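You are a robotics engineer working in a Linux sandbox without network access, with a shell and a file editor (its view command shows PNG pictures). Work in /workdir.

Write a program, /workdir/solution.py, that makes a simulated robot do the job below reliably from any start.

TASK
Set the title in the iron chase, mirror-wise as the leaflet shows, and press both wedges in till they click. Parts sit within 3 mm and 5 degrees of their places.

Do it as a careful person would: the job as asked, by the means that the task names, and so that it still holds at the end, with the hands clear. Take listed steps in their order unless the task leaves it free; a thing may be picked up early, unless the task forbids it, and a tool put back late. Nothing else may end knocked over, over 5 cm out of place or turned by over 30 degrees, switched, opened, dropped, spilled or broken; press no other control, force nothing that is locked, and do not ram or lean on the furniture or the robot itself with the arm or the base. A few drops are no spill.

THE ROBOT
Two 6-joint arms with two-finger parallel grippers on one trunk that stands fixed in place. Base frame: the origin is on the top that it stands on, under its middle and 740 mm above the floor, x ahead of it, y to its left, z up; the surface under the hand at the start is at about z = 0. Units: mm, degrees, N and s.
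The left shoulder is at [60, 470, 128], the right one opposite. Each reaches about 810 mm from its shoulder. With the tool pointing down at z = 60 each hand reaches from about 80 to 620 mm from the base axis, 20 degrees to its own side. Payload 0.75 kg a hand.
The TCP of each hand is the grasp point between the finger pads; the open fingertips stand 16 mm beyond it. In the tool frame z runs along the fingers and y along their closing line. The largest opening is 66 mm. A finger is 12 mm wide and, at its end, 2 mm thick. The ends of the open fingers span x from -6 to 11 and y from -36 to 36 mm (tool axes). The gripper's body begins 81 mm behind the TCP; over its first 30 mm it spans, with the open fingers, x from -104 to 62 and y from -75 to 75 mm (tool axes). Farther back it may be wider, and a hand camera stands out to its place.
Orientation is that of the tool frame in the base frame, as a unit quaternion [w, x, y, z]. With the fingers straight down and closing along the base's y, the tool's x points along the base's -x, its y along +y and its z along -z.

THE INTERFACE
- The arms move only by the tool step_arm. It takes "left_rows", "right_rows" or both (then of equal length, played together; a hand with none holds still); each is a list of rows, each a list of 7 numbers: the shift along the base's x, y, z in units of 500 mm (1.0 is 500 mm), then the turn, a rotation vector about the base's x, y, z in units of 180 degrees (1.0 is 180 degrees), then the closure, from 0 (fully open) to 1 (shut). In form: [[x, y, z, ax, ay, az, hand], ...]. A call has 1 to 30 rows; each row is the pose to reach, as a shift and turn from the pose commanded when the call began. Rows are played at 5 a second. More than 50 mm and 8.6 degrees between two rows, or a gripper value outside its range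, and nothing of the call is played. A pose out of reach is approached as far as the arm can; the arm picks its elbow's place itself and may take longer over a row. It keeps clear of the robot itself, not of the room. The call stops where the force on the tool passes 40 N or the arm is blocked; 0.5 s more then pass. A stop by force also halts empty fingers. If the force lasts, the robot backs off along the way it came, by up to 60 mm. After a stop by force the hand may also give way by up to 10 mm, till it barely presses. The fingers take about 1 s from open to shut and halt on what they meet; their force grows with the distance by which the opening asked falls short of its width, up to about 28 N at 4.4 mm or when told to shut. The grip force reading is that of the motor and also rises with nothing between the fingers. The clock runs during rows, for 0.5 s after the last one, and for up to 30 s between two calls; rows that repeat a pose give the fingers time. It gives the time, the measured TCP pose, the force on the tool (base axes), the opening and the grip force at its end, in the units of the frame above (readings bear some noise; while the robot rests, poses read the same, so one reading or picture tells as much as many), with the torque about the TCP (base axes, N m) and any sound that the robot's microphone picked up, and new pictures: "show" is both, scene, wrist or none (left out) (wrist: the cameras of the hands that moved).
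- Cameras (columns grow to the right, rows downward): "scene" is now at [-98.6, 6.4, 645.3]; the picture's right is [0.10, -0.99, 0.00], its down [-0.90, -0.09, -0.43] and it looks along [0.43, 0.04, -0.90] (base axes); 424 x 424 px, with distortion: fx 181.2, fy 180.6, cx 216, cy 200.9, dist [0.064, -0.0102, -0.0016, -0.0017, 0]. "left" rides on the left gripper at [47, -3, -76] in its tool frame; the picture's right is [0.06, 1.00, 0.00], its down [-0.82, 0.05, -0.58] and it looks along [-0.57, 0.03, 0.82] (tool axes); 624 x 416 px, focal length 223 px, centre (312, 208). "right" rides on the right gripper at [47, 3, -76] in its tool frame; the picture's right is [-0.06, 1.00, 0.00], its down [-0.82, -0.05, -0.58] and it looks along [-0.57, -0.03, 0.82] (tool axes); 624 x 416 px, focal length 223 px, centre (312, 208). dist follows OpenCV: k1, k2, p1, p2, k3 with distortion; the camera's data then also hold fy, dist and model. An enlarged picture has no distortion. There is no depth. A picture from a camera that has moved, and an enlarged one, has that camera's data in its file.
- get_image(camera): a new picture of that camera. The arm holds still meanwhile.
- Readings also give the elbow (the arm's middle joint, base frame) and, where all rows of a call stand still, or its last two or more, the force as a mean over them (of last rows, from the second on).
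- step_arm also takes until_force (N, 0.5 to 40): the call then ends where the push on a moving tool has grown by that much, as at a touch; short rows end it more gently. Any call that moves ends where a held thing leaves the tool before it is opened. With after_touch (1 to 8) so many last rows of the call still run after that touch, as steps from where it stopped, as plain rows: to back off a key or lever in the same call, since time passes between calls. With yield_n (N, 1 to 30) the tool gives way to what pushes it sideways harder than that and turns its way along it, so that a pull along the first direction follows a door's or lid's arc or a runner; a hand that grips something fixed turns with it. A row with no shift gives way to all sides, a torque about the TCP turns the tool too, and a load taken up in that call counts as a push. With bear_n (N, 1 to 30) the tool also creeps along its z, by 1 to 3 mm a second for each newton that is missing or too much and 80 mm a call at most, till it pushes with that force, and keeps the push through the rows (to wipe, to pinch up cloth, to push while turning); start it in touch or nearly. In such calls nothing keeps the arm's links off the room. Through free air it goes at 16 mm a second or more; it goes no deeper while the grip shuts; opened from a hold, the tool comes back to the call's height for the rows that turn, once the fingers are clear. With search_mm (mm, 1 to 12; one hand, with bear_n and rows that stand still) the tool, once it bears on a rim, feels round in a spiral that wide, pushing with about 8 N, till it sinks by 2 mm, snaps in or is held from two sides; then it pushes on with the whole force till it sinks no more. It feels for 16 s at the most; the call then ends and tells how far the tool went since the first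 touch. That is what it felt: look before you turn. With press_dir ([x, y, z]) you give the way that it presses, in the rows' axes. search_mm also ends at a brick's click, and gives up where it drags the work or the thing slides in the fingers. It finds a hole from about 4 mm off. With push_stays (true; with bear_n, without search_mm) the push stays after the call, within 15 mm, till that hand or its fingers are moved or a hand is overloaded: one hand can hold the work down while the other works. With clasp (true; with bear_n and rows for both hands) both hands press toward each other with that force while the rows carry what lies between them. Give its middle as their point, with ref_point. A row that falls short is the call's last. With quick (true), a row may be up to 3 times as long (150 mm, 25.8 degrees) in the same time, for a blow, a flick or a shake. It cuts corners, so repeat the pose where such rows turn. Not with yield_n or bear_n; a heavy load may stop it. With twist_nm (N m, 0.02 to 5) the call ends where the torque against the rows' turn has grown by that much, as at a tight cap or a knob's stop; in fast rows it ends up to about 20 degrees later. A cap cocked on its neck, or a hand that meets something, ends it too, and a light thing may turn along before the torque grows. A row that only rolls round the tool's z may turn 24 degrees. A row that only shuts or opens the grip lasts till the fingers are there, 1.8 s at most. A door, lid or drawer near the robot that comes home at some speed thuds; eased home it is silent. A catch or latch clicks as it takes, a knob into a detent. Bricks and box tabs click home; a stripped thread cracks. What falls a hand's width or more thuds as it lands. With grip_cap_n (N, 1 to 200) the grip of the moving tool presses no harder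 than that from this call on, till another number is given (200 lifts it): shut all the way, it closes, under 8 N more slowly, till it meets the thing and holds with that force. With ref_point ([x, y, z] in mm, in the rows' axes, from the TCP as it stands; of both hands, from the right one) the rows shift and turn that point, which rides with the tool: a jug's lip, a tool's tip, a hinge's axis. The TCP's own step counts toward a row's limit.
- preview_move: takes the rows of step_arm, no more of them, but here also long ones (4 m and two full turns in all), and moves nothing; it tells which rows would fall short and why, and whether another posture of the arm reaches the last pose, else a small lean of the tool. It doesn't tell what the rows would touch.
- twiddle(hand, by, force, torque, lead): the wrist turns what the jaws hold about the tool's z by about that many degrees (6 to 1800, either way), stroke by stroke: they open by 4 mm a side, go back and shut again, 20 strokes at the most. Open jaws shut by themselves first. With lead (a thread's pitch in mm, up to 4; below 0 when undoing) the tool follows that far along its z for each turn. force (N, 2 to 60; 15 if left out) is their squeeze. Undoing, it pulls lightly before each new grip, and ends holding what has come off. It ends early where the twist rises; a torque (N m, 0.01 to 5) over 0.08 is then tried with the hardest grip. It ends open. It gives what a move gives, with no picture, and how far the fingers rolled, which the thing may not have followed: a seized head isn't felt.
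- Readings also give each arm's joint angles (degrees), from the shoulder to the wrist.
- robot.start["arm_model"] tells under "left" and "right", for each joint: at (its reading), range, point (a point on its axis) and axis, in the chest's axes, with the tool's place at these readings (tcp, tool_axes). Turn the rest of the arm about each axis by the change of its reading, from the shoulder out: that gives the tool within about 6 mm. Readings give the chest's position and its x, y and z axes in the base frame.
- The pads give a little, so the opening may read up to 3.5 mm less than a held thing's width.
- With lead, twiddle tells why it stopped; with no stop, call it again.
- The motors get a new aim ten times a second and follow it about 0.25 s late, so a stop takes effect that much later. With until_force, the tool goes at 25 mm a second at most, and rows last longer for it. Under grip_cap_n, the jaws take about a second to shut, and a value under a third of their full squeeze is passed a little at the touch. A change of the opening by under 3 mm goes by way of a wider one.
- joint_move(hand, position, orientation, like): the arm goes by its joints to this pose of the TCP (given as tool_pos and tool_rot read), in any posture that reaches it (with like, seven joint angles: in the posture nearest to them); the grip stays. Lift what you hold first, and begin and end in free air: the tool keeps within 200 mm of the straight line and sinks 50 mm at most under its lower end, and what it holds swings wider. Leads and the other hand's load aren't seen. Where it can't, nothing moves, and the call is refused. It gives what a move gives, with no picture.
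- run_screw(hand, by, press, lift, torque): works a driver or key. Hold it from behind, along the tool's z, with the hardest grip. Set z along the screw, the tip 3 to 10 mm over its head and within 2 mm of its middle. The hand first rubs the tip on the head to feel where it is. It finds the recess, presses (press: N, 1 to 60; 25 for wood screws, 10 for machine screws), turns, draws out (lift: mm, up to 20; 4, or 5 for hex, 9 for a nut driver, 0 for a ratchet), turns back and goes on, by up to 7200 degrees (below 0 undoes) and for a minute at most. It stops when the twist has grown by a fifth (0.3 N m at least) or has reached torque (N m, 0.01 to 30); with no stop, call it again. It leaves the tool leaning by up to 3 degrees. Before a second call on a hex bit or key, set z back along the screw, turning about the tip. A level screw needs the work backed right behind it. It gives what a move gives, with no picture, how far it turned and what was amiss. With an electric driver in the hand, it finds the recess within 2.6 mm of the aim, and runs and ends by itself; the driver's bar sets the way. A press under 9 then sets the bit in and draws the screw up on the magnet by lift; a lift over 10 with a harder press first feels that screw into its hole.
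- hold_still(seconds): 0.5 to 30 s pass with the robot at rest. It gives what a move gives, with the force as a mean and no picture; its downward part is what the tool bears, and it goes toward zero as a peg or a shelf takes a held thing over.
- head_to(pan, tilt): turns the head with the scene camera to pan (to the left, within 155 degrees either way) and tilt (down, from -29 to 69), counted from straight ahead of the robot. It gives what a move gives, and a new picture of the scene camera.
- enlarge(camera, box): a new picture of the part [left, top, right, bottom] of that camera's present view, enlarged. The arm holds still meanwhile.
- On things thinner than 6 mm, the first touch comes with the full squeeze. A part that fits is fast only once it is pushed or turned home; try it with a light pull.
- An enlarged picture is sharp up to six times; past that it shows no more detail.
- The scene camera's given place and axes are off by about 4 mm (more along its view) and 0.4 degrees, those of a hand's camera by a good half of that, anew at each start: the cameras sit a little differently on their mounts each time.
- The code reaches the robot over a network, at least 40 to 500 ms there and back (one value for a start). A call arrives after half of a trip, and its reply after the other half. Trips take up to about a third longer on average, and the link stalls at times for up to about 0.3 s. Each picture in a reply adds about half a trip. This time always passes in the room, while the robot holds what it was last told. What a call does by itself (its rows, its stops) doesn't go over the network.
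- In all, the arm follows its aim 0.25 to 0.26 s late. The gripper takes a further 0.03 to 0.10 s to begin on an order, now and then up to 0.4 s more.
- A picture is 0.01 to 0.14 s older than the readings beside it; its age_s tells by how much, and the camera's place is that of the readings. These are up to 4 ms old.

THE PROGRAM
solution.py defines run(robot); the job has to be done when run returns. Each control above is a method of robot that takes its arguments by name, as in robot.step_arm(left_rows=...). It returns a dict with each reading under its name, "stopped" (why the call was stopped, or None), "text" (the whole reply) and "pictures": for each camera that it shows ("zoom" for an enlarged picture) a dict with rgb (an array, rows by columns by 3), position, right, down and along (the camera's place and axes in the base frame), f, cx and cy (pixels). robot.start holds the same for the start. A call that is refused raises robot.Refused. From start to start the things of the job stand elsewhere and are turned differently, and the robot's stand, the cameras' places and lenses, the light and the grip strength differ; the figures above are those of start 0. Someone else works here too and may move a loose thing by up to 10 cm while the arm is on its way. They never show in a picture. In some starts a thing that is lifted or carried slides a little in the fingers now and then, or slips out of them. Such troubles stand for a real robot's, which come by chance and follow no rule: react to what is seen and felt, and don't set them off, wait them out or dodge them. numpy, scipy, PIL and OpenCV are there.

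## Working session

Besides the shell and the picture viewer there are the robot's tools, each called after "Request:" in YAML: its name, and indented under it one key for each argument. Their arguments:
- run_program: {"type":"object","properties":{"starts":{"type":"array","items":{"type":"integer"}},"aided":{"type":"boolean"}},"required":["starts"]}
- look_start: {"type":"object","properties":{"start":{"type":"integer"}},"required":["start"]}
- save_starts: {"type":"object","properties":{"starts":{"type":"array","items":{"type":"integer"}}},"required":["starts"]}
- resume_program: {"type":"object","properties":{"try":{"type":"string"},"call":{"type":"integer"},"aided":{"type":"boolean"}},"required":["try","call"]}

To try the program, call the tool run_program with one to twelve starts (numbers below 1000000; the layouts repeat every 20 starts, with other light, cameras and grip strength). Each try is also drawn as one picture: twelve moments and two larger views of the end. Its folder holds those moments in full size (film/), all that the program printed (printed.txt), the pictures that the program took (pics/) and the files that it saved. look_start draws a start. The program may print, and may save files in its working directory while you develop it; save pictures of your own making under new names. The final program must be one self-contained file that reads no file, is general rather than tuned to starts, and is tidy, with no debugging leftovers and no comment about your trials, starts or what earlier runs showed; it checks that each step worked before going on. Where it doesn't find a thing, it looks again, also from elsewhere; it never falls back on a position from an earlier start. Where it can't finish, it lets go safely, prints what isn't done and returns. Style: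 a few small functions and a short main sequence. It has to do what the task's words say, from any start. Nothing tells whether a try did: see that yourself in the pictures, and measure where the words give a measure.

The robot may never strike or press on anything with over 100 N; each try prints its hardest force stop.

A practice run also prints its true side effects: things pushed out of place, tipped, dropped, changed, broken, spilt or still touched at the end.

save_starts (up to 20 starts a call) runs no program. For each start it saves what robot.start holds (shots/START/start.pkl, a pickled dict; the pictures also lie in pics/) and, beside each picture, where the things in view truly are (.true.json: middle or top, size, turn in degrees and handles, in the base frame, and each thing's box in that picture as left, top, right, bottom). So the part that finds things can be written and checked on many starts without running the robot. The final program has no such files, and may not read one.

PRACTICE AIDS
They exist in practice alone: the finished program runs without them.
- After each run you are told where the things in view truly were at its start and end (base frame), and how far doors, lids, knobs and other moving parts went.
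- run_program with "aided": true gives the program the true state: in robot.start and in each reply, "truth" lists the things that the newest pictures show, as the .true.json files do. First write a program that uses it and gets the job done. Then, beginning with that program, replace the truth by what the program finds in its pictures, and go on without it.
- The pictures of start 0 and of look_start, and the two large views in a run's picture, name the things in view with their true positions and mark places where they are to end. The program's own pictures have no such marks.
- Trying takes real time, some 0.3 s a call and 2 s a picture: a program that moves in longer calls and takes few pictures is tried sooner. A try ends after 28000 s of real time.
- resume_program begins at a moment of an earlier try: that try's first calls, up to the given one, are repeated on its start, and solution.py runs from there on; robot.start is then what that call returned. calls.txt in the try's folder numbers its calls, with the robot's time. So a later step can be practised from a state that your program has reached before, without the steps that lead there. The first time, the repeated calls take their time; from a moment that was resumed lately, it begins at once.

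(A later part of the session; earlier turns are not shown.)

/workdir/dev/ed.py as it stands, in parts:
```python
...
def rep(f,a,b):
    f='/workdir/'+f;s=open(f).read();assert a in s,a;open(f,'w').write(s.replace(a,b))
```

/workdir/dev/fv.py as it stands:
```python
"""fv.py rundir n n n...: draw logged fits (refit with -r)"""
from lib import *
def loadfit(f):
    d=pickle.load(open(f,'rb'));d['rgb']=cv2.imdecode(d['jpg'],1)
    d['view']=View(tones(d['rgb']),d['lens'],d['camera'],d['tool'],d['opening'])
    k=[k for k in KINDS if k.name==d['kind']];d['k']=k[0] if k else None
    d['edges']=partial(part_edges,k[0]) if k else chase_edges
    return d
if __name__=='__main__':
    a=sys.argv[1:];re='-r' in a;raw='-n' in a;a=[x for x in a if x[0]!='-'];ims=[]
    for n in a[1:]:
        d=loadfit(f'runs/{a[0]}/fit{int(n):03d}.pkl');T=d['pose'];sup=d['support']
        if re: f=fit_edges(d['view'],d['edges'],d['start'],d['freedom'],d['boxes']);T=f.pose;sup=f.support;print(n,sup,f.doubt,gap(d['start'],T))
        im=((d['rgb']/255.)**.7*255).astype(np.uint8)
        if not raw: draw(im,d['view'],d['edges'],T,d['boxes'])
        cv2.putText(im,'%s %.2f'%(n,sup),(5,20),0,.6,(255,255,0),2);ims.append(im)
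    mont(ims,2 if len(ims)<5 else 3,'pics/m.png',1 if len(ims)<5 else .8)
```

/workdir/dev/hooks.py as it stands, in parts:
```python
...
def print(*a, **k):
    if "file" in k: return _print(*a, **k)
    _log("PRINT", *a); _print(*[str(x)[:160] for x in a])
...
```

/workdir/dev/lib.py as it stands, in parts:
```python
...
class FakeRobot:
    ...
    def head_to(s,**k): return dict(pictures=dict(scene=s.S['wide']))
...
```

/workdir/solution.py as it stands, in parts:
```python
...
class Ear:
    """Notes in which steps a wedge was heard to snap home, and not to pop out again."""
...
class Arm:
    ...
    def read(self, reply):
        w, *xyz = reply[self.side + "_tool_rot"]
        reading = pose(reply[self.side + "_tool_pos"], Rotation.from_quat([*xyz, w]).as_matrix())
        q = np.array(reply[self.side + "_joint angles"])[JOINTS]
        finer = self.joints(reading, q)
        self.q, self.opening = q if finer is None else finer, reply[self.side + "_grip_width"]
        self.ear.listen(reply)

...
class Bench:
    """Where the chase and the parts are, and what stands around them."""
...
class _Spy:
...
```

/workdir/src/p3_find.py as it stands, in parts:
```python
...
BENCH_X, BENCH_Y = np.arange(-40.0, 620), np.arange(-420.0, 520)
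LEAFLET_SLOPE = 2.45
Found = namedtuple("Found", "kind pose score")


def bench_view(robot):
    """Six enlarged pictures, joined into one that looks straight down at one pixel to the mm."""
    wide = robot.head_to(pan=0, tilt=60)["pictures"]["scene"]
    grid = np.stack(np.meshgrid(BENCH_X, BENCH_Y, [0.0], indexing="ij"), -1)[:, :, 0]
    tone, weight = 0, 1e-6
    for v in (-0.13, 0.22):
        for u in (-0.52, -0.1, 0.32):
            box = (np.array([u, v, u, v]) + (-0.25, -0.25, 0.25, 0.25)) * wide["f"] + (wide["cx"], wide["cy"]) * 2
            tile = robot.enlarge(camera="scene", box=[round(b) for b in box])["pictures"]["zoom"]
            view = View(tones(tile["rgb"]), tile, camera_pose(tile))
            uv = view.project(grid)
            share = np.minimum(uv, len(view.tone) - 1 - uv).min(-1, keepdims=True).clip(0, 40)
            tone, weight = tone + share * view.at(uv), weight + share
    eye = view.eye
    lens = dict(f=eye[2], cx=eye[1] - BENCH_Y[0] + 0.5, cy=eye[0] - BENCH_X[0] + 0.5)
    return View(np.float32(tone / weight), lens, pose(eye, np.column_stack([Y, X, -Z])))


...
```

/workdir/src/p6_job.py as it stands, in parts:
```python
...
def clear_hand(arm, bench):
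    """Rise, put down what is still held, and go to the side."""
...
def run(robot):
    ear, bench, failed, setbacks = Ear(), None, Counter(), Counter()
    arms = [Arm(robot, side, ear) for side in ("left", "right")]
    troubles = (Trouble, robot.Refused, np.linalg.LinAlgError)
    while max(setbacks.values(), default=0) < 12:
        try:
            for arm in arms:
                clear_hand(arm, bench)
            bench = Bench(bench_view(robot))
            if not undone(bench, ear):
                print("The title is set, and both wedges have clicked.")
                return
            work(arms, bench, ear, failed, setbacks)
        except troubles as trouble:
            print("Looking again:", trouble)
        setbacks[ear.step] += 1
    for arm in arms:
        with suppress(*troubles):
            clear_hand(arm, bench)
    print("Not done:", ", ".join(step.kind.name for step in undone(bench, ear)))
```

```bash
cd /workdir && grep -v preview runs/031_start114/log.txt | cut -c1-220 | grep -v "  fit" | awk '/wedge/{f=1} f' | head -60
```

```text
 289.8 CHOOSE call 12 cpu 1.1 ('red wedge', 'right', 0, 0, 'margin', 8, array([ 195. , -178.9]), 'direct')
 312.2   move right n 14 to [ 196.8 -177.2   74.5] miss [ 1.6  0.8  0.  -0.1 -0.   0. ]  trim [-0.27, 0.27] w 43.1
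 314.7   move right n 3 to [ 197.5 -176.8   51.1] miss [-0.  -0.6 -0.   0.   0.1  0.2]  trim [-0.24, 0.23] w 43.1
 316.6   move right n 3 to [ 197.5 -176.8   29.1] miss [-1.  -1.1 -0.4 -0.2 -0.2 -0.2]  trim [-0.21, 0.15] w 43.1
 318.8   move right n 1 to [ 197.  -176.6   29. ] miss [-0.7 -0.4 -0.6 -0.1  0.1 -0.3]  trim [-0.22, 0.12] w 43.1
 322.6   move right n 5 to [ 197.  -176.6   74. ] miss [-0.4 -0.5  2.4  0.4  0.1 -0.1]  trim [-0.03, 0.09] w 29.1
 322.6 PICK call 22 cpu 1.0 ('held', array([-0.6, -0.2,  0.4,  0. ,  0.2, -0. ]), 'err', array([-0.3, -0.1,  0.4,  0.4,  2.8,  3.5]))
 326.7   move right n 8 to [326.9 -63.   82.9] miss [-1.2  0.3  0.9 -0.1 -0.1  0.3]  trim [0.06, 0.06] w 29.1
 326.7 SEE_CHASE call 24 cpu 0.5 est [65.7 22.9 66.6] yaw -179.8 true [64.9 23.6 66. ] yaw -0.0
 329.4   move right n 2 to [327.5 -66.8  70.7] miss [ 0.3  1.3 -1.4  0.1  0.1 -0.2]  trim [-0.03, 0.12] w 29.1
 331.3   move right n 3 to [327.5 -66.8  52.7] miss [ 0.3  1.   0.6  0.1 -0.   0.2]  trim [-0.04, 0.19] w 29.1
 331.3 SEE_CHASE call 27 cpu 0.2 est [71.2 24.5 34.2] yaw -179.8 true [69.8 24.5 34. ] yaw -0.0
 333.7   move right n 2 to [328.7 -59.   52.6] miss [ 1.6 -0.8 -0.1  0.   0.2 -0.3] touch trim [-0.04, 0.19] w 29.1
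 335.2   move right n 1 to [328.7 -59.   52.6] miss [ 1.4 -1.  -0.6  0.2 -0.2 -0.4]  trim [-0.01, 0.1] w 29.1
 336.9   move right n 1 to [328.7 -59.   52.6] miss [-0.2 -1.   0.  -0.1 -0.1 -0.2]  trim [0.03, 0.02] w 29.1
 338.4   move right n 1 to [328.7 -59.   52.6] miss [-0.1 -0.7 -0.1 -0.1 -0.1 -0. ]  trim [0.06, -0.03] w 29.1
 340.4   move right n 3 to [328.7 -59.   42.6] miss [ 0.1  0.7  1.   0.   0.  -0.1] touch trim [0.06, -0.03] w 29.1
 340.4 SEE_CHASE call 33 cpu 0.3 est [63.  23.8 24.8] yaw -180.0 true [61.8 24.1 24. ] yaw -0.0
 344.9   move right n 4 to [328.7 -58.8  77.9] miss [ 0.7 -0.1 -1.2 -0.2 -0.1 -0.1]  trim [0.01, -0.02] w 38.0
 344.9 INSERT call 35 cpu 1.5 ('true [-0.1  0.4  1. ]', 'err', array([-0.7, -0.6,  1. ,  1.1,  1.5,  2.3]))
 349.5   move right n 2 to [328.9 -59.2  82.7] miss [-0.1  0.5  0.3  0.  -0.   0.2]  trim [-0.0, 0.02] w 42.9
 349.5 SEE_CHASE call 38 cpu 0.4 
 352.3   move right n 3 to [329.7 -59.   56. ] miss [-1.3  1.5  1.   0.1 -0.1  0.3]  trim [0.01, 0.05] w 42.9
 352.3 SEE_CHASE call 40 cpu 0.3 
 356.5   move right n 1 to [329.5 -58.8  54.1] miss [-0.9  0.  -0.7 -0.2  0.1  0.1]  trim [-0.02, 0.06] w 0.0
 358.8 REPLY step_arm None {'heard': 'snap'}
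 358.8   move right n 4 to [329.5 -58.8  38.1] miss [-0.6  1.  10.8  0.3  0.   0.1] touch trim [-0.02, 0.06] w 0.0
 360.7   move right n 3 to [329.5 -58.8  76.1] miss [-0.1 -0.4 -0.3 -0.1 -0.  -0.2]  trim [-0.02, 0.05] w 0.0
 360.7 PRESS call 44 cpu 1.8 
 360.7 CHOOSE call 44 cpu 1.3 ('spacer', 'left', 180, 0, 'margin', 8, array([107.6, -30.5]), 'direct')
 368.4   move right n 18 to [ 270. -440.  240.] miss [-0.7  0.2  1.2  0.4 -0.4  0.2]  trim [0.29, -0.01] w 0.0
 379.8   move left n 33 to [109.6 -31.9  72.5] miss [ 4.9 -0.4 -6.2  0.2  0.4  0.4]  trim [-0.03, 0.01] w 35.0
 379.8 PRINT Looking again: the spacer is not where it was
 392.8   move left n 33 to [270. 440. 240.] miss [-1.5  2.6  3.   0.3 -0.5  0.2]  trim [0.38, 0.13] w 35.0
 425.6   move left n 47 to [215.2  51.3  60. ] miss [-1.6  0.7 -2.7  0.5  0.1 -0. ]  trim [0.17, 0.07] w 66.0
 430.9   move left n 15 to [215.2 127.7  60. ] miss [-0.9 -0.3  0.  -0.2  0.3 -0.3]  trim [0.21, 0.01] w 66.0
 436.3   move left n 15 to [142.5 151.3  60. ] miss [ 1.5  0.1  0.7 -0.4 -0.1  0.4]  trim [0.33, -0.08] w 66.0
 441.7   move left n 15 to [97.6 89.5 60. ] miss [-0.   0.2 -2.5  0.5  0.1  0.1]  trim [0.1, -0.02] w 66.0
 447.1   move left n 15 to [142.5  27.6  60. ] miss [-0.6 -0.5 -0.8 -0.3 -0.  -0.3]  trim [0.12, -0.14] w 66.0
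 447.1 FALLEN 1 spacer views 5 score 0.66 [160.3 104.2   7.8] top [ 0. -0.  1.] true [([167.0, 93.0, 10.0], 0)] cpu 40
 496.2   move left n 54 to [160.2 -68.7  60. ] miss [ 0.8  0.1  0.5  0.3 -0.2  0.1]  trim [-0.05, 0.23] w 66.0
 501.7   move left n 15 to [160.2   7.7  60. ] miss [-3.5  0.7 -1.3  0.   0.3  0.1]  trim [0.03, -0.08] w 66.0
 514.5   move left n 41 to [ 87.5 -92.3  60. ] miss [ 3.9  0.5  0.7 -0.4 -0.  -0.2]  trim [0.43, -0.64] w 66.0
 514.5 FALLEN 2 spacer views 3 score 0.64 [109.5 -18.5  10. ] top [0. 0. 1.] true [([113.0, -27.0, 10.0], 0)] cpu 23
 514.5 CHOOSE call 82 cpu 1.1 ('spacer', 'right', 180, 0, 'margin', 8, array([107.6, -30.5]), 'direct')
 549.8   move left n 30 to [270. 440. 240.] miss [-1.3  0.2  3.2  0.1 -0.2  0.3]  trim [0.68, -0.39] w 66.0
 558.3   move right n 20 to [109.6 -31.9  72.5] miss [-1.8  0.3 -2.  -0.3 -0.  -0.3]  trim [0.05, 0.09] w 35.1
 560.7   move right n 2 to [111.1 -33.   49.7] miss [ 0.2  0.9 -0.4 -0.3  0.   0.3]  trim [-0.04, 0.22] w 35.1
 562.6   move right n 3 to [111.1 -33.   27.7] miss [ 0.5 -1.5 -2.2  0.  -0.2 -0.1]  trim [-0.03, 0.05] w 35.1
 564.8   move right n 1 to [111.  -33.   27.7] miss [ 1.3 -0.7 -0.4 -0.2 -0.3  0.1]  trim [-0.03, 0.05] w 35.1
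 566.5   move right n 1 to [111.  -33.   27.7] miss [ 0.6  0.5  0.1  0.1 -0.1  0.1]  trim [-0.04, 0.05] w 35.1
 570.2   move right n 5 to [111.  -33.   72.7] miss [ 1.4 -0.5 -0.2  0.4 -0.2 -0.1]  trim [0.06, -0.13] w 20.8
 570.2 PICK call 96 cpu 1.3 ('held', array([-0.9, -0.3,  1. ,  0. , -0.6,  0.1]), 'err', array([-0.6, -0.2,  1.2,  1. ,  1.3,  1.9]))
 578.3   move right n 23 to [279.6 -30.3  81.4] miss [-0.2  0.1  1.1 -0.2 -0.1  0.3]  trim [0.05, 0.02] w 20.8
 578.3 SEE_CHASE call 99 cpu 0.5 est [ 42.7 -30.9  68. ] yaw -0.7 true [ 41.9 -30.2  66. ] yaw -0.0
 582.2   move right n 8 to [294.8  46.   69.3] miss [ 0.   0.2  0.4  0.3  0.2 -0.2]  trim [0.2, -0.19] w 20.8
 584.4   move right n 4 to [294.8  46.   51.3] miss [ 0.5 -0.6 -1.8 -0.4  0.2  0.2]  trim [0.07, -0.04] w 20.8
 584.4 SEE_CHASE call 102 cpu 0.2 est [-33.  -27.6  29.2] yaw 0.4 true [-32.8 -27.1  28. ] yaw 1.0
 587.0   move right n 3 to [296.2  53.9  51.3] miss [-0.6 -0.4 -0.4 -0.2  0.3  0.1] touch trim [0.07, -0.04] w 20.8
 589.4   move right n 5 to [296.2  53.9  33.3] miss [ 0.3  0.2  4.1 -0.1 -0.1 -0.1] touch trim [0.07, -0.04] w 20.8
```

```bash
cd /workdir && grep -E "  fit" runs/031_start114/log.txt | cut -c1-220 | sed -n 1,16p; cat dev/fm.py; grep -v preview runs/031_start114/log.txt | grep -E "orange|PRESS|REPLY" | cut -c1-200
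```

```text
 312.2   fit 1 red wedge  sup 1.00 doubt [0.3 0.1 0.8] chg [ 7.6 12.2  0.5  2.2 -1.7  5.1]
 316.6   fit 2 red wedge  sup 1.00 doubt [0.2 0.1 0.3] chg [-1.3  2.1  0.2  0.4  0.1  0.2]
 322.6   fit 3 red wedge held sup 1.00 doubt [0.2 0.1 0.5] chg [ 0.2 -0.1 -0.7 -0.3  0.2  0. ]
 326.7   fit 4 red wedge held sup 1.00 doubt [0.2 0.1 0.5] chg [-0.1 -0.5  0.4  0.5 -0.1 -0.1]
 326.7   fit 5 chase  sup 0.96 doubt [0.1 0.2 0.3] chg [ 0.  -0.5 -3.2 -1.6  0.1  0.1]
 331.3   fit 6 chase  sup 0.93 doubt [0.1 0.2 0.3] chg [-0.2  0.6  0.7  0.2  0.  -0. ]
 340.4   fit 7 chase  sup 0.93 doubt [0.1 0.2 0.3] chg [ 0.3 -0.1  0.2  0.  -0.  -0.1]
 349.5   fit 8 chase  sup 1.00 doubt [0.1 0.1 0.2] chg [ 0.5 -1.  -0.3 -0.2  0.1 -0. ]
 352.3   fit 9 chase  sup 0.97 doubt [0.1 0.1 0.2] chg [-0.8  0.6  0.   0.   0.   0.2]
 379.8   fit 10 spacer  sup 0.53 doubt [0.2 0.2 0.8] chg [ 2.7 14.2  1.5  2.8  1.5  0.4]
 558.3   fit 11 spacer  sup 1.00 doubt [0.2 0.1 0.6] chg [ 3.3  0.6  4.4  0.6 -0.1 -1.7]
 562.6   fit 12 spacer  sup 0.98 doubt [0.1 0.1 0.3] chg [-1.1  0.1  0.1  0.   0.2  0.3]
 570.2   fit 13 spacer held sup 0.88 doubt [0.1 0.1 0.4] chg [-0.3 -0.2  0.1 -0.1 -0.1 -0.1]
 578.3   fit 14 spacer held sup 1.00 doubt [0.1 0.1 0.3] chg [-0.3 -0.2  0.1 -0.5  0.1  0.2]
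 578.3   fit 15 chase  sup 0.96 doubt [0.1 0.1 0.2] chg [ 1.6  2.2 -4.3 -0.5  0.2  1.1]
 584.4   fit 16 chase  sup 1.00 doubt [0.4 0.1 0.2] chg [-0.1  1.   1.9  0.3 -0.  -0.2]
"""fm.py run start:fit ... : whole pictures with fits, small"""
from fv import *
ims=[];re='-r' in sys.argv
for n in [a for a in sys.argv[2:] if a[0]!='-']:
    st,k=n.split(':');d=loadfit(f'runs/{sys.argv[1]}_start{st}/fit{int(k):03d}.pkl');T=d['pose'];sup=d['support']
    if re: f=fit_edges(d['view'],d['edges'],d['start'],d['freedom'],d['boxes']);T=f.pose;sup=f.support
    im=((d['rgb']/255.)**.7*255).astype(np.uint8);draw(im,d['view'],d['edges'],T,d['boxes'])
    cv2.putText(im,'%s %.2f'%(n,sup),(5,25),0,.9,(255,255,0),2);ims.append(im)
mont(ims,3 if len(ims)>4 else 2,'pics/m.png',.7 if len(ims)>4 else 1)
 358.8 REPLY step_arm None {'heard': 'snap'}
 360.7 PRESS call 44 cpu 1.8 
 692.8 CHOOSE call 157 cpu 1.0 ('orange wedge', 'left', 180, 0, 'margin', 8, array([354.3, 130.7]), 'direct')
 700.1   fit 41 orange wedge  sup 1.00 doubt [0.3 0.1 0.9] chg [ 4.6  5.8  4.1  0.4 -0.6  0.5]
 704.7   fit 42 orange wedge  sup 1.00 doubt [0.2 0.1 0.5] chg [ 0.9  1.1 -1.   0.2 -0.1  0. ]
 709.1   fit 43 orange wedge held sup 1.00 doubt [0.2 0.1 0.6] chg [ 0.1 -0.2  0.1 -1.4  0.5 -0. ]
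 712.5   fit 44 orange wedge held sup 1.00 doubt [0.2 0.1 0.6] chg [ 0.2  0.  -0.1 -0.3  0.1  0. ]
 736.2   fit 48 orange wedge held sup 1.00 doubt [0.3 0.2 0.7] chg [ 0.   0.1  0.3 -0.2  0.   0. ]
 760.2   fit 52 orange wedge held sup 1.00 doubt [0.3 0.1 0.7] chg [-0.   0.1  0.1 -0.  -0.   0. ]
 806.0 REPLY step_arm None {'heard': 'snap'}
 807.9 PRESS call 217 cpu 2.1 
```

```bash
cd /workdir && python3 dev/fm.py 031 114:10 114:11; awk '$1>692' runs/031_start114/log.txt | grep -v preview | cut -c1-190
```

```text
 692.8   move left n 4 to [291.3 -14.6  73. ] miss [ 0.1  0.7 -1.6  0.2 -0.1  0.1]  trim [0.09, -0.13] w 29.7
 692.8   fit 39 chase  sup 0.85 doubt [0.4 0.1 0.3] chg [-0.8  0.6  0.5  0.1  0.1 -0.1]
 692.8 SEE_CHASE call 157 cpu 0.2 
 692.8   fit 40 spacer held sup 1.00 doubt [0.4 0.3 0.6] chg [ 0.3 -0.   0.8  1.   1.   0.2]
 692.8 STANDS_UPRIGHT call 157 cpu 0.4 (np.True_, 'spacer')
 692.8 INSERT call 157 cpu 2.2 ('true [-1.2  0.6  0. ]', 'err', array([ 1.6, -0. , -0.6, -3.6, -0.6, -2. ]))
 692.8 CHOOSE call 157 cpu 1.0 ('orange wedge', 'left', 180, 0, 'margin', 8, array([354.3, 130.7]), 'direct')
 700.1   move left n 8 to [353.5 128.4  74.5] miss [ 0.1 -0.4  0.3 -0.  -0.1  0.1]  trim [0.11, -0.12] w 34.9
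 700.1   fit 41 orange wedge  sup 1.00 doubt [0.3 0.1 0.9] chg [ 4.6  5.8  4.1  0.4 -0.6  0.5]
 702.8   move left n 3 to [354.7 130.6  51.7] miss [-0.9  0.2 -0.8  0.2  0.3 -0.3]  trim [0.06, -0.09] w 34.9
 704.7   move left n 3 to [354.7 130.6  29.7] miss [-0.4 -0.1 -0.2  0.3  0.3 -0.1]  trim [-0.02, 0.02] w 34.9
 704.7   fit 42 orange wedge  sup 1.00 doubt [0.2 0.1 0.5] chg [ 0.9  1.1 -1.   0.2 -0.1  0. ]
 709.1   move left n 5 to [354.8 130.7  74.6] miss [-0.5 -0.2  1.1  0.  -0.1 -0.2]  trim [0.02, 0.03] w 21.0
 709.1   fit 43 orange wedge held sup 1.00 doubt [0.2 0.1 0.6] chg [ 0.1 -0.2  0.1 -1.4  0.5 -0. ]
 709.1 PICK call 166 cpu 0.9 ('held', array([ 1.2,  0.1,  0.3,  0. , -1.5,  0. ]), 'err', array([ 1.9,  0.3, -0.5, -2.6, -1. , -2.2]))
 712.5   move left n 5 to [300.7  48.2  82.8] miss [-0.3  1.6  0.1 -0.4 -0.2 -0.3]  trim [0.32, -0.37] w 21.0
 712.5   fit 44 orange wedge held sup 1.00 doubt [0.2 0.1 0.6] chg [ 0.2  0.  -0.1 -0.3  0.1  0. ]
 712.5   fit 45 chase  sup 0.89 doubt [0.2 0.3 0.9] chg [-8.2 -3.3 -1.6 -0.1  1.  -0.3]
 712.5 SEE_CHASE call 168 cpu 0.4 est [-46.  -22.6  65.5] yaw -179.9 true [-45.8 -22.3  64. ] yaw -0.0
 717.2   move left n 12 to [275.6 -62.9  70.7] miss [ 1.4 -0.1 -0.1  0.1  0.2  0.2]  trim [-0.13, 0.19] w 21.0
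 719.2   move left n 3 to [275.6 -62.9  52.7] miss [ 2.   0.5 -2.2 -0.1 -0.2  0.1]  trim [-0.1, -0.02] w 21.0
 719.2   fit 46 chase  sup 0.83 doubt [0.3 0.2 0.3] chg [ 3.1 -0.5 -2.8 -0.  -0.3 -0.3]
 719.2 SEE_CHASE call 171 cpu 0.2 est [ 71.2 -28.9  34.8] yaw -179.6 true [ 72.1 -28.9  31. ] yaw -0.0
 721.6   move left n 2 to [277.4 -55.2  52.6] miss [-2.1 -0.2 -1.9  0.1  0.2 -0.4] touch trim [-0.1, -0.02] w 21.0
 723.1   move left n 1 to [277.4 -55.2  52.6] miss [-1.2 -1.7  3.3 -0.4 -0.  -0.1]  trim [-0.1, 0.11] w 21.0
 724.6   move left n 1 to [277.4 -55.2  52.6] miss [-0.8  0.  -2.5  0.1 -0.1 -0.1]  trim [-0.11, 0.0] w 21.0
 726.4   move left n 1 to [277.4 -55.2  52.6] miss [-0.9 -2.   4.1 -0.5 -0.2 -0.1]  trim [-0.11, 0.1] w 21.0
 727.9   move left n 1 to [277.4 -55.2  52.6] miss [-0.4  1.8 -4.5  0.5 -0.   0.2]  trim [-0.11, -0.12] w 21.0
 729.7   move left n 2 to [277.4 -55.2  42.6] miss [ 1.   0.5  3.9 -0.1  0.2  0.2] touch trim [-0.11, -0.12] w 21.0
 729.7   fit 47 chase  sup 1.00 doubt [0.4 0.2 0.3] chg [-0.1  0.1  0.   0.   0.  -0. ]
 729.7 SEE_CHASE call 178 cpu 0.1 est [ 63.2 -27.4  27.8] yaw -179.8 true [ 63.7 -27.4  24. ] yaw -0.0
 733.2   move left n 8 to [278.4 -54.7  91.4] miss [ 0.4 -0.4  1.  -0.2  0.  -0.1]  trim [-0.15, 0.04] w 21.0
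 736.2   move left n 6 to [298.9  46.4  82.6] miss [ 0.4  0.4  0.7 -0.1 -0.2 -0.2]  trim [-0.01, -0.1] w 21.0
 736.2   fit 48 orange wedge held sup 1.00 doubt [0.3 0.2 0.7] chg [ 0.   0.1  0.3 -0.2  0.   0. ]
 736.2   fit 49 chase  sup 0.93 doubt [0.1 0.2 0.2] chg [-2.4 -0.3  1.3 -0.4  0.7  0.5]
 736.2 SEE_CHASE call 181 cpu 0.3 est [-41.  -25.9  63.6] yaw 179.3 true [-41.2 -25.5  61. ] yaw -1.0
 740.8   move left n 12 to [275.5 -65.4  70.6] miss [ 0.   0.4  1.1 -0.3  0.1  0.1]  trim [0.55, -0.66] w 21.0
 743.0   move left n 4 to [275.5 -65.4  52.6] miss [ 0.4  1.8 -3.   0.6  0.1  0.1]  trim [0.45, -0.65] w 21.0
 743.0   fit 50 chase  sup 0.82 doubt [0.3 0.2 0.3] chg [ 3.1 -0.4 -1.5 -0.1 -0.3 -0.1]
 743.0 SEE_CHASE call 184 cpu 0.1 est [ 73.1 -31.   32.7] yaw -179.8 true [ 73.4 -30.7  29. ] yaw -0.0
 745.7   move left n 3 to [277.8 -55.3  52.6] miss [-4.2 -1.7 -1.   0.5  0.3 -0.3] touch trim [0.45, -0.65] w 21.0
 747.2   move left n 1 to [277.8 -55.3  52.6] miss [-2.3  0.4 -2.8  0.7  0.3 -0. ]  trim [0.28, -0.47] w 21.0
 748.7   move left n 1 to [277.8 -55.3  52.6] miss [-1.7 -0.1 -2.8  0.4  0.2 -0.2]  trim [0.17, -0.4] w 21.0
 750.2   move left n 1 to [277.8 -55.3  52.6] miss [-1.7  0.2 -2.7  0.4  0.2 -0.1]  trim [0.09, -0.38] w 21.0
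 751.8   move left n 1 to [277.8 -55.3  52.6] miss [-1.5  0.6 -2.6  0.4  0.2 -0.1]  trim [0.04, -0.41] w 21.0
 753.5   move left n 2 to [277.7 -55.3  42.6] miss [ 1.1  0.8  4.   0.1 -0.   0. ] touch trim [0.04, -0.41] w 21.0
 753.5   fit 51 chase  sup 1.00 doubt [0.3 0.2 0.2] chg [-0.3  0.2  0.2  0.   0.  -0. ]
 753.5 SEE_CHASE call 191 cpu 0.2 est [ 63.6 -27.   27.8] yaw -179.9 true [ 63.7 -27.4  24. ] yaw -0.0
 757.0   move left n 8 to [279.1 -54.7  91.4] miss [-0.2 -0.   1.9 -0.2 -0.  -0.3]  trim [0.2, -0.57] w 21.0
 760.2   move left n 6 to [299.1  47.   82.5] miss [ 1.6 -0.7 -0.5  0.1  0.  -0.2]  trim [-0.07, -0.17] w 21.0
 760.2   fit 52 orange wedge held sup 1.00 doubt [0.3 0.1 0.7] chg [-0.   0.1  0.1 -0.  -0.   0. ]
 760.2   fit 53 chase  sup 0.93 doubt [0.1 0.2 0.2] chg [-2.3 -0.   1.  -0.1  0.5  0.1]
 760.2 SEE_CHASE call 194 cpu 0.4 est [-40.1 -24.7  62.6] yaw 179.7 true [-40.4 -24.4  60. ] yaw -0.0
 764.9   move left n 12 to [275.  -68.5  70.4] miss [-0.9  0.   1.9 -0.4  0.   0.5]  trim [0.49, -0.73] w 21.0
 767.1   move left n 4 to [275.  -68.5  52.4] miss [-0.3  2.1 -2.7  0.5 -0.  -0.4]  trim [0.62, -1.01] w 21.0
 767.1   fit 54 chase  sup 0.98 doubt [0.2 0.2 0.3] chg [ 2.5 -0.3 -0.8 -0.1 -0.3 -0.1]
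 767.1 SEE_CHASE call 197 cpu 0.2 est [ 75.9 -31.3  32.3] yaw 179.7 true [ 76.6 -31.2  29. ] yaw -0.0
 769.7   move left n 3 to [277.7 -56.2  52.4] miss [-0.8  0.6 -2.6  0.8  0.4  0. ] touch trim [0.62, -1.01] w 21.0
 771.2   move left n 1 to [277.7 -56.2  52.4] miss [ 0.6  0.8 -3.2  0.6 -0.  -0.1]  trim [0.47, -0.89] w 21.0
 772.7   move left n 1 to [277.7 -56.2  52.4] miss [-1.3  0.3 -2.7  0.4  0.4  0.3]  trim [0.36, -0.82] w 21.0
 774.2   move left n 1 to [277.7 -56.2  52.4] miss [-0.2  0.3 -2.1  0.3  0.  -0.1]  trim [0.3, -0.8] w 21.0
 775.9   move left n 1 to [277.7 -56.2  52.4] miss [-0.2  0.3 -1.8  0.2 -0.1 -0.1]  trim [0.28, -0.86] w 21.0
 777.9   move left n 3 to [277.7 -56.2  42.4] miss [ 0.9  1.8  1.6  0.3 -0.1  0.3] touch trim [0.28, -0.86] w 21.0
 777.9   fit 55 chase  sup 1.00 doubt [0.4 0.2 0.2] chg [-0.5  0.5  0.2  0.1  0.   0.2]
 777.9 SEE_CHASE call 204 cpu 0.1 est [ 63.4 -27.4  25.5] yaw -179.9 true [ 63.7 -27.4  22. ] yaw -0.0
 782.0   move left n 4 to [277.8 -54.1  74.7] miss [-0.2  0.   2.8 -0.   0.   0.2]  trim [0.28, -0.64] w 30.0
 782.0 INSERT call 206 cpu 4.3 ('true [-1.1  0.7  1. ]', 'err', array([ 2. , -0.1, -0.6, -3.9, -0.8, -1. ]))
 790.0   move left n 22 to [270. 440. 240.] miss [ 0.5 -0.6  3.6 -0.1 -0.5 -0.4]  trim [0.4, -0.25] w 30.0
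 797.3   move right n 19 to [279.7 -47.9  82.6] miss [ 2.6 -1.6 -1.7 -0.4  0.5 -0.3]  trim [-0.1, 0.39] w 34.8
 797.3   fit 56 chase  sup 0.89 doubt [0.1 0.1 0.3] chg [-2.2 -0.8 -1.4 -0.1  0.1  2.1]
 797.3 SEE_CHASE call 211 cpu 0.3 
 799.9   move right n 3 to [280.4 -49.4  55.9] miss [ 1.9  0.4 -0.7 -0.1 -0.2 -0.1]  trim [-0.19, 0.51] w 34.8
 799.9   fit 57 chase  sup 0.93 doubt [0.1 0.1 0.3] chg [-0.6  0.7  0.8  0.1  0.   0.1]
 799.9 SEE_CHASE call 213 cpu 0.2 
 803.8   move right n 1 to [280.2 -49.4  53.9] miss [ 0.4  0.2 -0.5  0.1 -0.  -0.1]  trim [-0.21, 0.51] w 0.0
 806.0 REPLY step_arm None {'heard': 'snap'}
 806.0   move right n 4 to [280.2 -49.3  37.9] miss [-0.3 -0.  10.4  0.5 -0.4  0.1] touch trim [-0.21, 0.51] w 0.0
 807.9   move right n 3 to [280.2 -49.4  75.9] miss [-0.2 -1.8 -0.2  0.  -0.1  0.1]  trim [-0.11, 0.33] w 0.0
 807.9 PRESS call 217 cpu 2.1 
 813.5   move right n 18 to [ 270. -440.  240.] miss [-3.1  1.3  1.4 -0.1 -0.6  0.2]  trim [0.45, 0.07] w 0.0
 814.9 PRINT The title is set, and both wedges have clicked.
 833.8 PRINT VERDICT ok, worst 2.3 mm
```

View /workdir/pics/m.png

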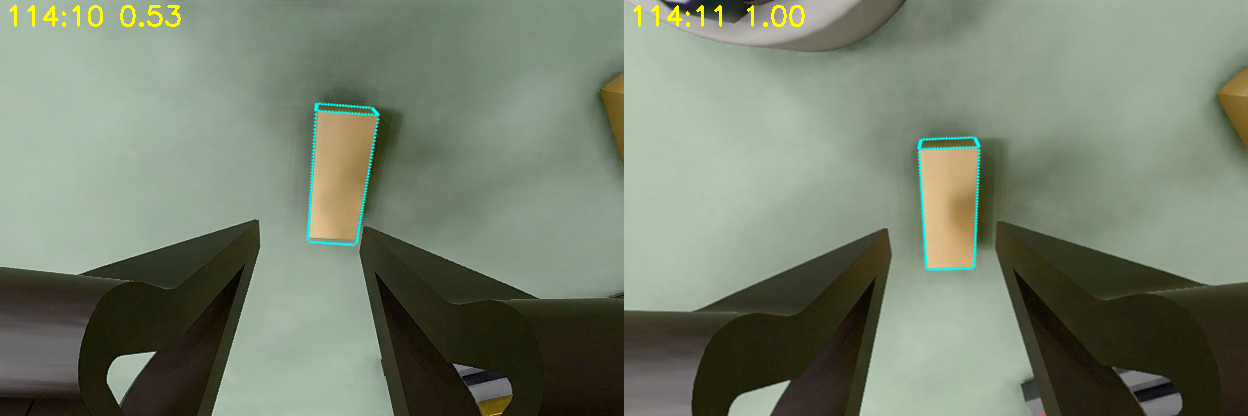

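```bash
cd /workdir && grep fingers runs/031_start114/log.txt runs/030_start114/log.txt; python3 - <<'EOF'
import re,glob,numpy as np
np.set_printoptions(precision=1,suppress=True,linewidth=200)
for f in sorted(glob.glob('runs/029*/log.txt')+glob.glob('runs/03*/log.txt')):
    side=None;D={'left':[],'right':[]}
    for l in open(f):
        m=re.search(r'move (left|right)',l)
        if m: side=m[1]
        m=re.search(r'SEE_CHASE.*est \[(.*?)\].*true \[(.*?)\]',l)
        if m:
            e,t=[np.array(x.split(),float) for x in m.groups()]
            if e[2]<40: D[side].append(e-t)
    fg=[l.split('fingers')[1].strip() for l in open(f) if 'fingers 0' in l or 'fingers 1' in l]
    print(f[5:-8],{s:(np.median(v,0) if v else None) for s,v in D.items()},[x[:4]+x[x.index('['):] for x in fg])
EOF
```

```text
runs/031_start114/log.txt:   0.0 fingers 1.0 [-2.2 -0.5  1.7]
runs/031_start114/log.txt: 279.2 fingers 1.0 [-0.3  2.2 -2.8]
runs/030_start114/log.txt:   0.0 fingers 1.0 [-2.4 -0.5  3.4]
runs/030_start114/log.txt:   1.2 fingers 1.0 [-0.9  2.3 -1.2]
029_start100 {'left': array([ 0.6, -0.1,  0.8]), 'right': array([ 1.1, -0.1,  0.5])} ['1.0 [1.3 0.3 0.4]', '1.0 [-2.  -1.   5.3]']
029_start101 {'left': array([0. , 0.4, 1.4]), 'right': array([ 0.2, -0. ,  1.3])} ['1.0 [-0.5 -1.8 -4.3]', '1.0 [ 3.3 -0.9 -4.4]']
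029_start103 {'left': array([0. , 0.2, 1.2]), 'right': array([ 0.7, -0.5,  1.3])} ['1.0 [-0.4  1.3  2.2]', '1.0 [0.  2.2 1.9]']
029_start104 {'left': array([0.3, 0.1, 1.3]), 'right': array([ 0.8, -0. ,  0.2])} ['1.0 [-2.  -0.8  5. ]', '1.0 [ 2.9 -0.4 -0.8]']
029_start105 {'left': array([0.8, 0.2, 0.9]), 'right': array([ 0.5, -0.4,  0.9])} ['1.0 [ 1.7  0.1 -2.7]', '1.0 [0.3 1.3 2.8]']
029_start106 {'left': array([0. , 0.2, 1.2]), 'right': array([ 0.4, -0.5,  1. ])} ['1.0 [ 1.4 -0.5  1.3]', '1.0 [-0.8 -2.6  1.1]']
029_start108 {'left': array([-0.3, -0.1,  1.1]), 'right': array([ 1.8, -0.2,  0.1])} ['1.0 [-2.8 -0.2  2.8]', '1.0 [-0.7  2.4 -0.7]']
029_start109 {'left': array([0.2, 0.2, 0.6]), 'right': array([0.1, 0.6, 0.4])} ['1.0 [ 2.7  0.6 -1. ]', '1.0 [ 5.2  0.6 -3.2]']
029_start110 {'left': array([1.2, 0.4, 1.2]), 'right': array([ 0.6, -0.1, -0.2])} ['1.0 [ 2.7  1.9 -1.5]', '1.0 [ 3.   0.2 -3. ]']
029_start111 {'left': array([-0.3,  0.1,  0.6]), 'right': None} ['1.0 [-0.2  2.8  0.1]', '1.0 [ 1.9  0.4 -2.5]']
030_start112 {'left': array([0.4, 0.2, 1.7]), 'right': array([0.3, 0.1, 0.2])} ['1.0 [ 0.8 -0.3  2.6]', '1.0 [ 0.9 -1.2  2. ]']
030_start113 {'left': array([-0.1, -0.6,  0.8]), 'right': array([-0.1, -0.3,  0.9])} ['1.0 [ 0.8 -1.7 -3. ]', '1.0 [-5.1 -1.7  2. ]']
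030_start114 {'left': array([ 0.2, -0.2,  0.7]), 'right': array([-0.3, -0.4,  0.4])} ['1.0 [-2.4 -0.5  3.4]', '1.0 [-0.9  2.3 -1.2]']
030_start115 {'left': array([0. , 0.5, 0.6]), 'right': array([-1.4, -0.1,  0.4])} ['1.0 [-3.6 -2.4  2.8]', '1.0 [ 0.7 -1.5 -0.5]']
030_start116 {'left': array([-0.6, -0.3,  0.8]), 'right': array([ 0. , -0.1,  0.8])} ['1.0 [ 1.5  1.9 -2.1]', '1.0 [3.1 0.5 0.3]']
030_start117 {'left': array([0.2, 0. , 1.1]), 'right': array([-0.4,  0. ,  0.6])} ['1.0 [-2.7 -0.8  2.1]', '1.0 [-2.7 -2.1  3.5]']
030_start118 {'left': array([0.2, 0. , 0.8]), 'right': array([-0.7,  0.3,  1.2])} ['1.0 [ 1.5 -2.3 -1.6]', '1.0 [ 0.5 -0.1 -1.3]']
030_start119 {'left': array([-0. ,  0.2,  0.7]), 'right': array([-0.8,  0.8,  0.4])} ['1.0 [1.  0.5 1. ]', '1.0 [2.9 0.1 2.8]']
030_start122 {'left': array([0.6, 0.1, 1. ]), 'right': array([ 0.3, -0.1,  1.3])} ['1.0 [-0.2  0.6  1.4]', '1.0 [ 0.1 -1.5  1.1]']
030_start127 {'left': array([-0.2, -0.3,  1.1]), 'right': None} ['1.0 [-0.3 -0.6  1. ]', '0.90[-0.8 -0.2  4.5]']
030_start129 {'left': array([0. , 0.7, 1.4]), 'right': array([-0.1,  0.6,  0.5])} ['1.0 [ 1.4  1.8 -1.2]', '1.0 [-1.9  4.1  0.5]']
031_start114 {'left': array([-0.4,  0. ,  3.6]), 'right': array([-0.4, -0.2,  0.8])} ['1.0 [-2.2 -0.5  1.7]', '1.0 [-0.3  2.2 -2.8]']
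```

```bash
cd /workdir && cat > /tmp/e3.py <<'EOF'
exec(open('dev/ed.py').read())
rep('src/p3_find.py','''def bench_view(robot):
    """Six enlarged pictures, joined into one that looks straight down at one pixel to the mm."""
    wide = robot.head_to(pan=0, tilt=60)["pictures"]["scene"]
''','''def bench_view(robot, pan=0):
    """Six enlarged pictures, joined into one that looks straight down at one pixel to the mm."""
    wide = robot.head_to(pan=pan, tilt=60)["pictures"]["scene"]
''')
rep('src/p3_find.py','''        for u in (-0.52, -0.1, 0.32):
''','''        for u in np.array([-0.52, -0.1, 0.32]) + 0.5 * np.radians(pan):
''')
rep('src/p3_find.py','''LEAFLET_SLOPE = 2.45
''','''PANS = (0, 0, 8, -8)                                        # of the head, look after look
LEAFLET_SLOPE = 2.45
''')
rep('src/p6_job.py','bench = Bench(bench_view(robot))','bench = Bench(bench_view(robot, PANS[setbacks[ear.step] % len(PANS)]))')
EOF
python3 /tmp/e3.py; ./build.sh; cat >> solution.py <<'EOF'

def run(robot):
    spy = _Spy(robot); ear = Ear(); arms = [Arm(spy, s, ear) for s in ("left", "right")]
    for a in arms: clear_hand(a, None)
    for pan in (0, 8, -8): bench_view(spy, pan)
EOF
cat dev/c3.py; cat dev/h1.py
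```

```text
1530 solution.py
from lib import *
R=pickle.load(open('/tmp/c1.pkl','rb'))
def leaf(s):
    T={}
    for f in glob.glob(f'shots/{s}/pics/*.true.json'):
        for t in json.load(open(f))['things']: T[t['name']]=t
    out=[]
    if 'title leaflet' in T: out.append((*T['title leaflet']['centre'][:2],T['title leaflet']['yaw']+90))
    if 'tool leaflet' in T: out.append((*T['tool leaflet']['centre'][:2],0))
    else: g=T['green handle']['centre'];out.append((g[0]+107,g[1]-245,0))
    return out
G=np.stack(np.meshgrid(BENCH_X,BENCH_Y,[0.],indexing='ij'),-1)[:,:,0]
for f,out,(tone,lens,cam,boxes),st in R:
    if not f.endswith('survey0.pkl'): continue
    s=int(f.split('start')[1].split('/')[0])%20
    v=View(np.float32(tone),lens,cam);h=standing_heights(v,boxes);h[disc(MAST,MAST_RADIUS)]=400
    res=[]
    for x,y,a in leaf(s):
        L=moved(inv(flat(x,y,0,a)),G);tr=np.where((np.abs(L[...,1])<210-8)&(L[...,0]<60),(L[...,0]+60-8)*2.45,0).clip(0,250)
        res+=[int(((tr-grown(m,8))>5).sum()) for m in (st,h)]
    if any(res) or (np.abs(h-st)>5).sum()>200: print(f[5:-12],'under old/new',res,'raised',((h-st)>5).sum(),'lowered',((st-h)>5).sum())
from lib import *
ims=[]
for a in sys.argv[2:]:
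    s,n=a.split(':');v=bench_view(FakeRobot(f'runs/{sys.argv[1]}_start{s}/survey{n}.pkl'));b=Bench(v)
    t=v.tone;L=np.exp(t[...,0]);rgb=np.dstack([np.exp(t[...,1]),np.ones_like(L),np.exp(-t[...,2])]);rgb=rgb/rgb.mean(2,keepdims=True)*L[...,None]
    im=(np.clip(rgb*.5,0,1)**.8*255).astype(np.uint8)
    h=cv2.applyColorMap(np.uint8(np.clip(b.standing,0,255)),cv2.COLORMAP_JET)[...,::-1]
    ims+=[im[::-1,::-1].copy(),h[::-1,::-1].copy()]
    print(a,'wall',BENCH_X[(b.standing[:,100:]==400).all(1).argmax()],len(b.set),len(b.loose))
mont(ims,2,'pics/m.png',.8)
```

Request:
run_program:
  starts: [9,2,15,16]
  aided: true

```text
start 9: the program ran to its end; ended at 22 s after 27 calls; force stops 0; side effects: none; picture: runs/032_start9/film.png
truly, at the start (base frame, mm): iron chase middle [263.0, 34.0, 9.0], turned 161.0 degrees; letter m type middle [449.0, -307.0, 12.0], turned -68.0 degrees; letter u type middle [380.0, 173.0, 12.0], turned 174.0 degrees; letter b type middle [319.0, -121.0, 12.0], turned 22.0 degrees; letter l type middle [160.0, 197.0, 12.0], turned 15.0 degrees; letter a type middle [381.0, 248.0, 12.0], turned -171.0 degrees; rosette type middle [364.0, -183.0, 12.0], turned 57.0 degrees; wooden spacer middle [288.0, 227.0, 10.0], turned 108.0 degrees; wooden spacer middle [76.0, -14.0, 10.0], turned -85.0 degrees; red wedge middle [223.0, -91.0, 11.0], turned 48.0 degrees; orange wedge middle [131.0, 321.0, 11.0], turned -137.0 degrees; title leaflet middle [482.0, -29.0, 147.0], turned -90.0 degrees; red handle middle [305.0, -325.0, 45.0], turned -90.0 degrees; blue handle middle [235.0, -325.0, 45.0], turned -90.0 degrees; green handle middle [375.0, -325.0, 45.0], turned -90.0 degrees; yellow handle middle [235.0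, -390.0, 45.0], turned -90.0 degrees
truly, at the end (base frame, mm): iron chase middle [263.0, 34.0, 9.0], turned 161.0 degrees; letter m type middle [449.0, -307.0, 12.0], turned -68.0 degrees; letter u type middle [380.0, 173.0, 12.0], turned 174.0 degrees; letter b type middle [319.0, -121.0, 12.0], turned 22.0 degrees; letter l type middle [160.0, 197.0, 12.0], turned 15.0 degrees; letter a type middle [381.0, 248.0, 12.0], turned -171.0 degrees; rosette type middle [364.0, -183.0, 12.0], turned 57.0 degrees; wooden spacer middle [288.0, 227.0, 10.0], turned 108.0 degrees; wooden spacer middle [76.0, -14.0, 10.0], turned -85.0 degrees; red wedge middle [223.0, -91.0, 11.0], turned 48.0 degrees; orange wedge middle [131.0, 321.0, 11.0], turned -137.0 degrees; yellow handle middle [235.0, -390.0, 45.0], turned -90.0 degrees; white handle middle [335.0, -390.0, 45.0], turned -90.0 degrees; blue handle middle [235.0, -325.0, 45.0], turned -90.0 degrees; red handle middle [305.0, -325.0, 45.0], turned -90.0 degrees; ferrule middle [225.0, -460.0, 7.0], turned -90.0 degrees

start 2: the program ran to its end; ended at 25 s after 27 calls; force stops 0; side effects: none; picture: runs/032_start2/film.png
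truly, at the start (base frame, mm): iron chase middle [232.0, 26.0, 9.0], turned -145.0 degrees; letter m type middle [151.0, -213.0, 12.0], turned -4.0 degrees; letter u type middle [218.0, 200.0, 12.0], turned 114.0 degrees; letter b type middle [380.0, 132.0, 12.0], turned -20.0 degrees; letter l type middle [286.0, 169.0, 12.0], turned 37.0 degrees; letter a type middle [380.0, -8.0, 12.0], turned 104.0 degrees; rosette type middle [299.0, -202.0, 12.0], turned -41.0 degrees; wooden spacer middle [247.0, 337.0, 10.0], turned -44.0 degrees; wooden spacer middle [278.0, -131.0, 10.0], turned -51.0 degrees; red wedge middle [337.0, -102.0, 11.0], turned -59.0 degrees; orange wedge middle [308.0, 269.0, 11.0], turned 102.0 degrees; title leaflet middle [482.0, 0.0, 147.0], turned -90.0 degrees; green handle middle [375.0, -325.0, 45.0], turned -90.0 degrees; red handle middle [305.0, -325.0, 45.0], turned -90.0 degrees; blue handle middle [235.0, -325.0, 45.0], turned -90.0 degrees; white handle middle [335.0, -390.0, 45.0], turned -90.0 degrees
truly, at the end (base frame, mm): iron chase middle [232.0, 26.0, 9.0], turned -145.0 degrees; letter m type middle [151.0, -213.0, 12.0], turned -4.0 degrees; letter u type middle [218.0, 200.0, 12.0], turned 114.0 degrees; letter b type middle [380.0, 132.0, 12.0], turned -20.0 degrees; letter l type middle [286.0, 169.0, 12.0], turned 37.0 degrees; letter a type middle [380.0, -8.0, 12.0], turned 104.0 degrees; rosette type middle [299.0, -202.0, 12.0], turned -41.0 degrees; wooden spacer middle [247.0, 337.0, 10.0], turned -44.0 degrees; wooden spacer middle [278.0, -131.0, 10.0], turned -51.0 degrees; red wedge middle [337.0, -102.0, 11.0], turned -59.0 degrees; orange wedge middle [308.0, 269.0, 11.0], turned 102.0 degrees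; yellow handle middle [235.0, -390.0, 45.0], turned -90.0 degrees; white handle middle [335.0, -390.0, 45.0], turned -90.0 degrees; blue handle middle [235.0, -325.0, 45.0], turned -90.0 degrees; red handle middle [305.0, -325.0, 45.0], turned -90.0 degrees; ferrule middle [225.0, -460.0, 7.0], turned -90.0 degrees

start 15: the program ran to its end; ended at 21 s after 27 calls; force stops 0; side effects: none; picture: runs/032_start15/film.png
truly, at the start (base frame, mm): iron chase middle [295.0, 126.0, 9.0], turned -93.0 degrees; letter m type middle [166.0, -230.0, 12.0], turned 77.0 degrees; letter u type middle [333.0, -19.0, 12.0], turned -132.0 degrees; letter b type middle [115.0, 236.0, 12.0], turned 95.0 degrees; letter l type middle [128.0, 102.0, 12.0], turned -135.0 degrees; letter a type middle [276.0, 288.0, 12.0], turned 164.0 degrees; rosette type middle [325.0, -173.0, 12.0], turned -156.0 degrees; wooden spacer middle [338.0, 438.0, 10.0], turned -136.0 degrees; wooden spacer middle [179.0, -8.0, 10.0], turned -21.0 degrees; red wedge middle [299.0, -70.0, 11.0], turned -87.0 degrees; orange wedge middle [382.0, 54.0, 11.0], turned -25.0 degrees; red handle middle [305.0, -225.0, 45.0], turned -90.0 degrees; green handle middle [375.0, -225.0, 45.0], turned -90.0 degrees; blue handle middle [235.0, -225.0, 45.0], turned -90.0 degrees; white handle middle [335.0, -290.0, 45.0], turned -90.0 degrees; title leaflet middle [482.0, 100.0, 147.0], turned -90.0 degrees
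truly, at the end (base frame, mm): iron chase middle [295.0, 126.0, 9.0], turned -93.0 degrees; letter m type middle [166.0, -230.0, 12.0], turned 77.0 degrees; letter u type middle [333.0, -19.0, 12.0], turned -132.0 degrees; letter b type middle [115.0, 236.0, 12.0], turned 95.0 degrees; letter l type middle [128.0, 102.0, 12.0], turned -135.0 degrees; letter a type middle [276.0, 288.0, 12.0], turned 164.0 degrees; rosette type middle [325.0, -173.0, 12.0], turned -156.0 degrees; wooden spacer middle [338.0, 438.0, 10.0], turned -136.0 degrees; wooden spacer middle [179.0, -8.0, 10.0], turned -21.0 degrees; red wedge middle [299.0, -70.0, 11.0], turned -87.0 degrees; orange wedge middle [382.0, 54.0, 11.0], turned -25.0 degrees; iron tool stand middle [310.0, -470.0, 17.0], turned -90.0 degrees; ferrule middle [225.0, -415.0, 7.0], turned -90.0 degrees; ferrule middle [225.0, -470.0, 7.0], turned -90.0 degrees; tool leaflet middle [481.0, -470.0, 147.0], turned -90.0 degrees; ferrule middle [225.0, -360.0, 7.0], turned -90.0 degrees

start 16: the program ran to its end; ended at 35 s after 27 calls; force stops 0; side effects: none; picture: runs/032_start16/film.png
truly, at the start (base frame, mm): iron chase middle [247.0, -13.0, 9.0], turned 75.0 degrees; letter m type middle [62.0, -90.0, 12.0], turned 90.0 degrees; letter u type middle [121.0, 341.0, 12.0], turned -178.0 degrees; letter b type middle [86.0, 46.0, 12.0], turned -92.0 degrees; letter l type middle [155.0, 221.0, 12.0], turned 133.0 degrees; letter a type middle [267.0, 368.0, 12.0], turned 132.0 degrees; rosette type middle [15.0, -180.0, 12.0], turned 112.0 degrees; wooden spacer middle [300.0, 226.0, 10.0], turned 27.0 degrees; wooden spacer middle [209.0, -217.0, 10.0], turned -143.0 degrees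; red wedge middle [259.0, -159.0, 11.0], turned 74.0 degrees; orange wedge middle [221.0, 244.0, 11.0], turned 67.0 degrees; title leaflet middle [425.0, 43.0, 147.0], turned -90.0 degrees; red handle middle [255.0, -275.0, 45.0], turned -90.0 degrees; green handle middle [325.0, -275.0, 45.0], turned -90.0 degrees; blue handle middle [185.0, -275.0, 45.0], turned -90.0 degrees; white handle middle [285.0, -340.0, 45.0], turned -90.0 degrees
truly, at the end (base frame, mm): iron chase middle [247.0, -13.0, 9.0], turned 75.0 degrees; letter m type middle [62.0, -90.0, 12.0], turned 90.0 degrees; letter u type middle [121.0, 341.0, 12.0], turned -178.0 degrees; letter b type middle [86.0, 46.0, 12.0], turned -92.0 degrees; letter l type middle [155.0, 221.0, 12.0], turned 133.0 degrees; letter a type middle [267.0, 368.0, 12.0], turned 132.0 degrees; rosette type middle [15.0, -180.0, 12.0], turned 112.0 degrees; wooden spacer middle [300.0, 226.0, 10.0], turned 27.0 degrees; wooden spacer middle [209.0, -217.0, 10.0], turned -143.0 degrees; red wedge middle [259.0, -159.0, 11.0], turned 74.0 degrees; orange wedge middle [221.0, 244.0, 11.0], turned 67.0 degrees; tool leaflet middle [431.0, -520.0, 147.0], turned -90.0 degrees; white handle middle [285.0, -340.0, 45.0], turned -90.0 degrees; iron tool stand middle [260.0, -520.0, 17.0], turned -90.0 degrees; yellow handle middle [185.0, -340.0, 45.0], turned -90.0 degrees; ferrule middle [175.0, -465.0, 7.0], turned -90.0 degrees
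```

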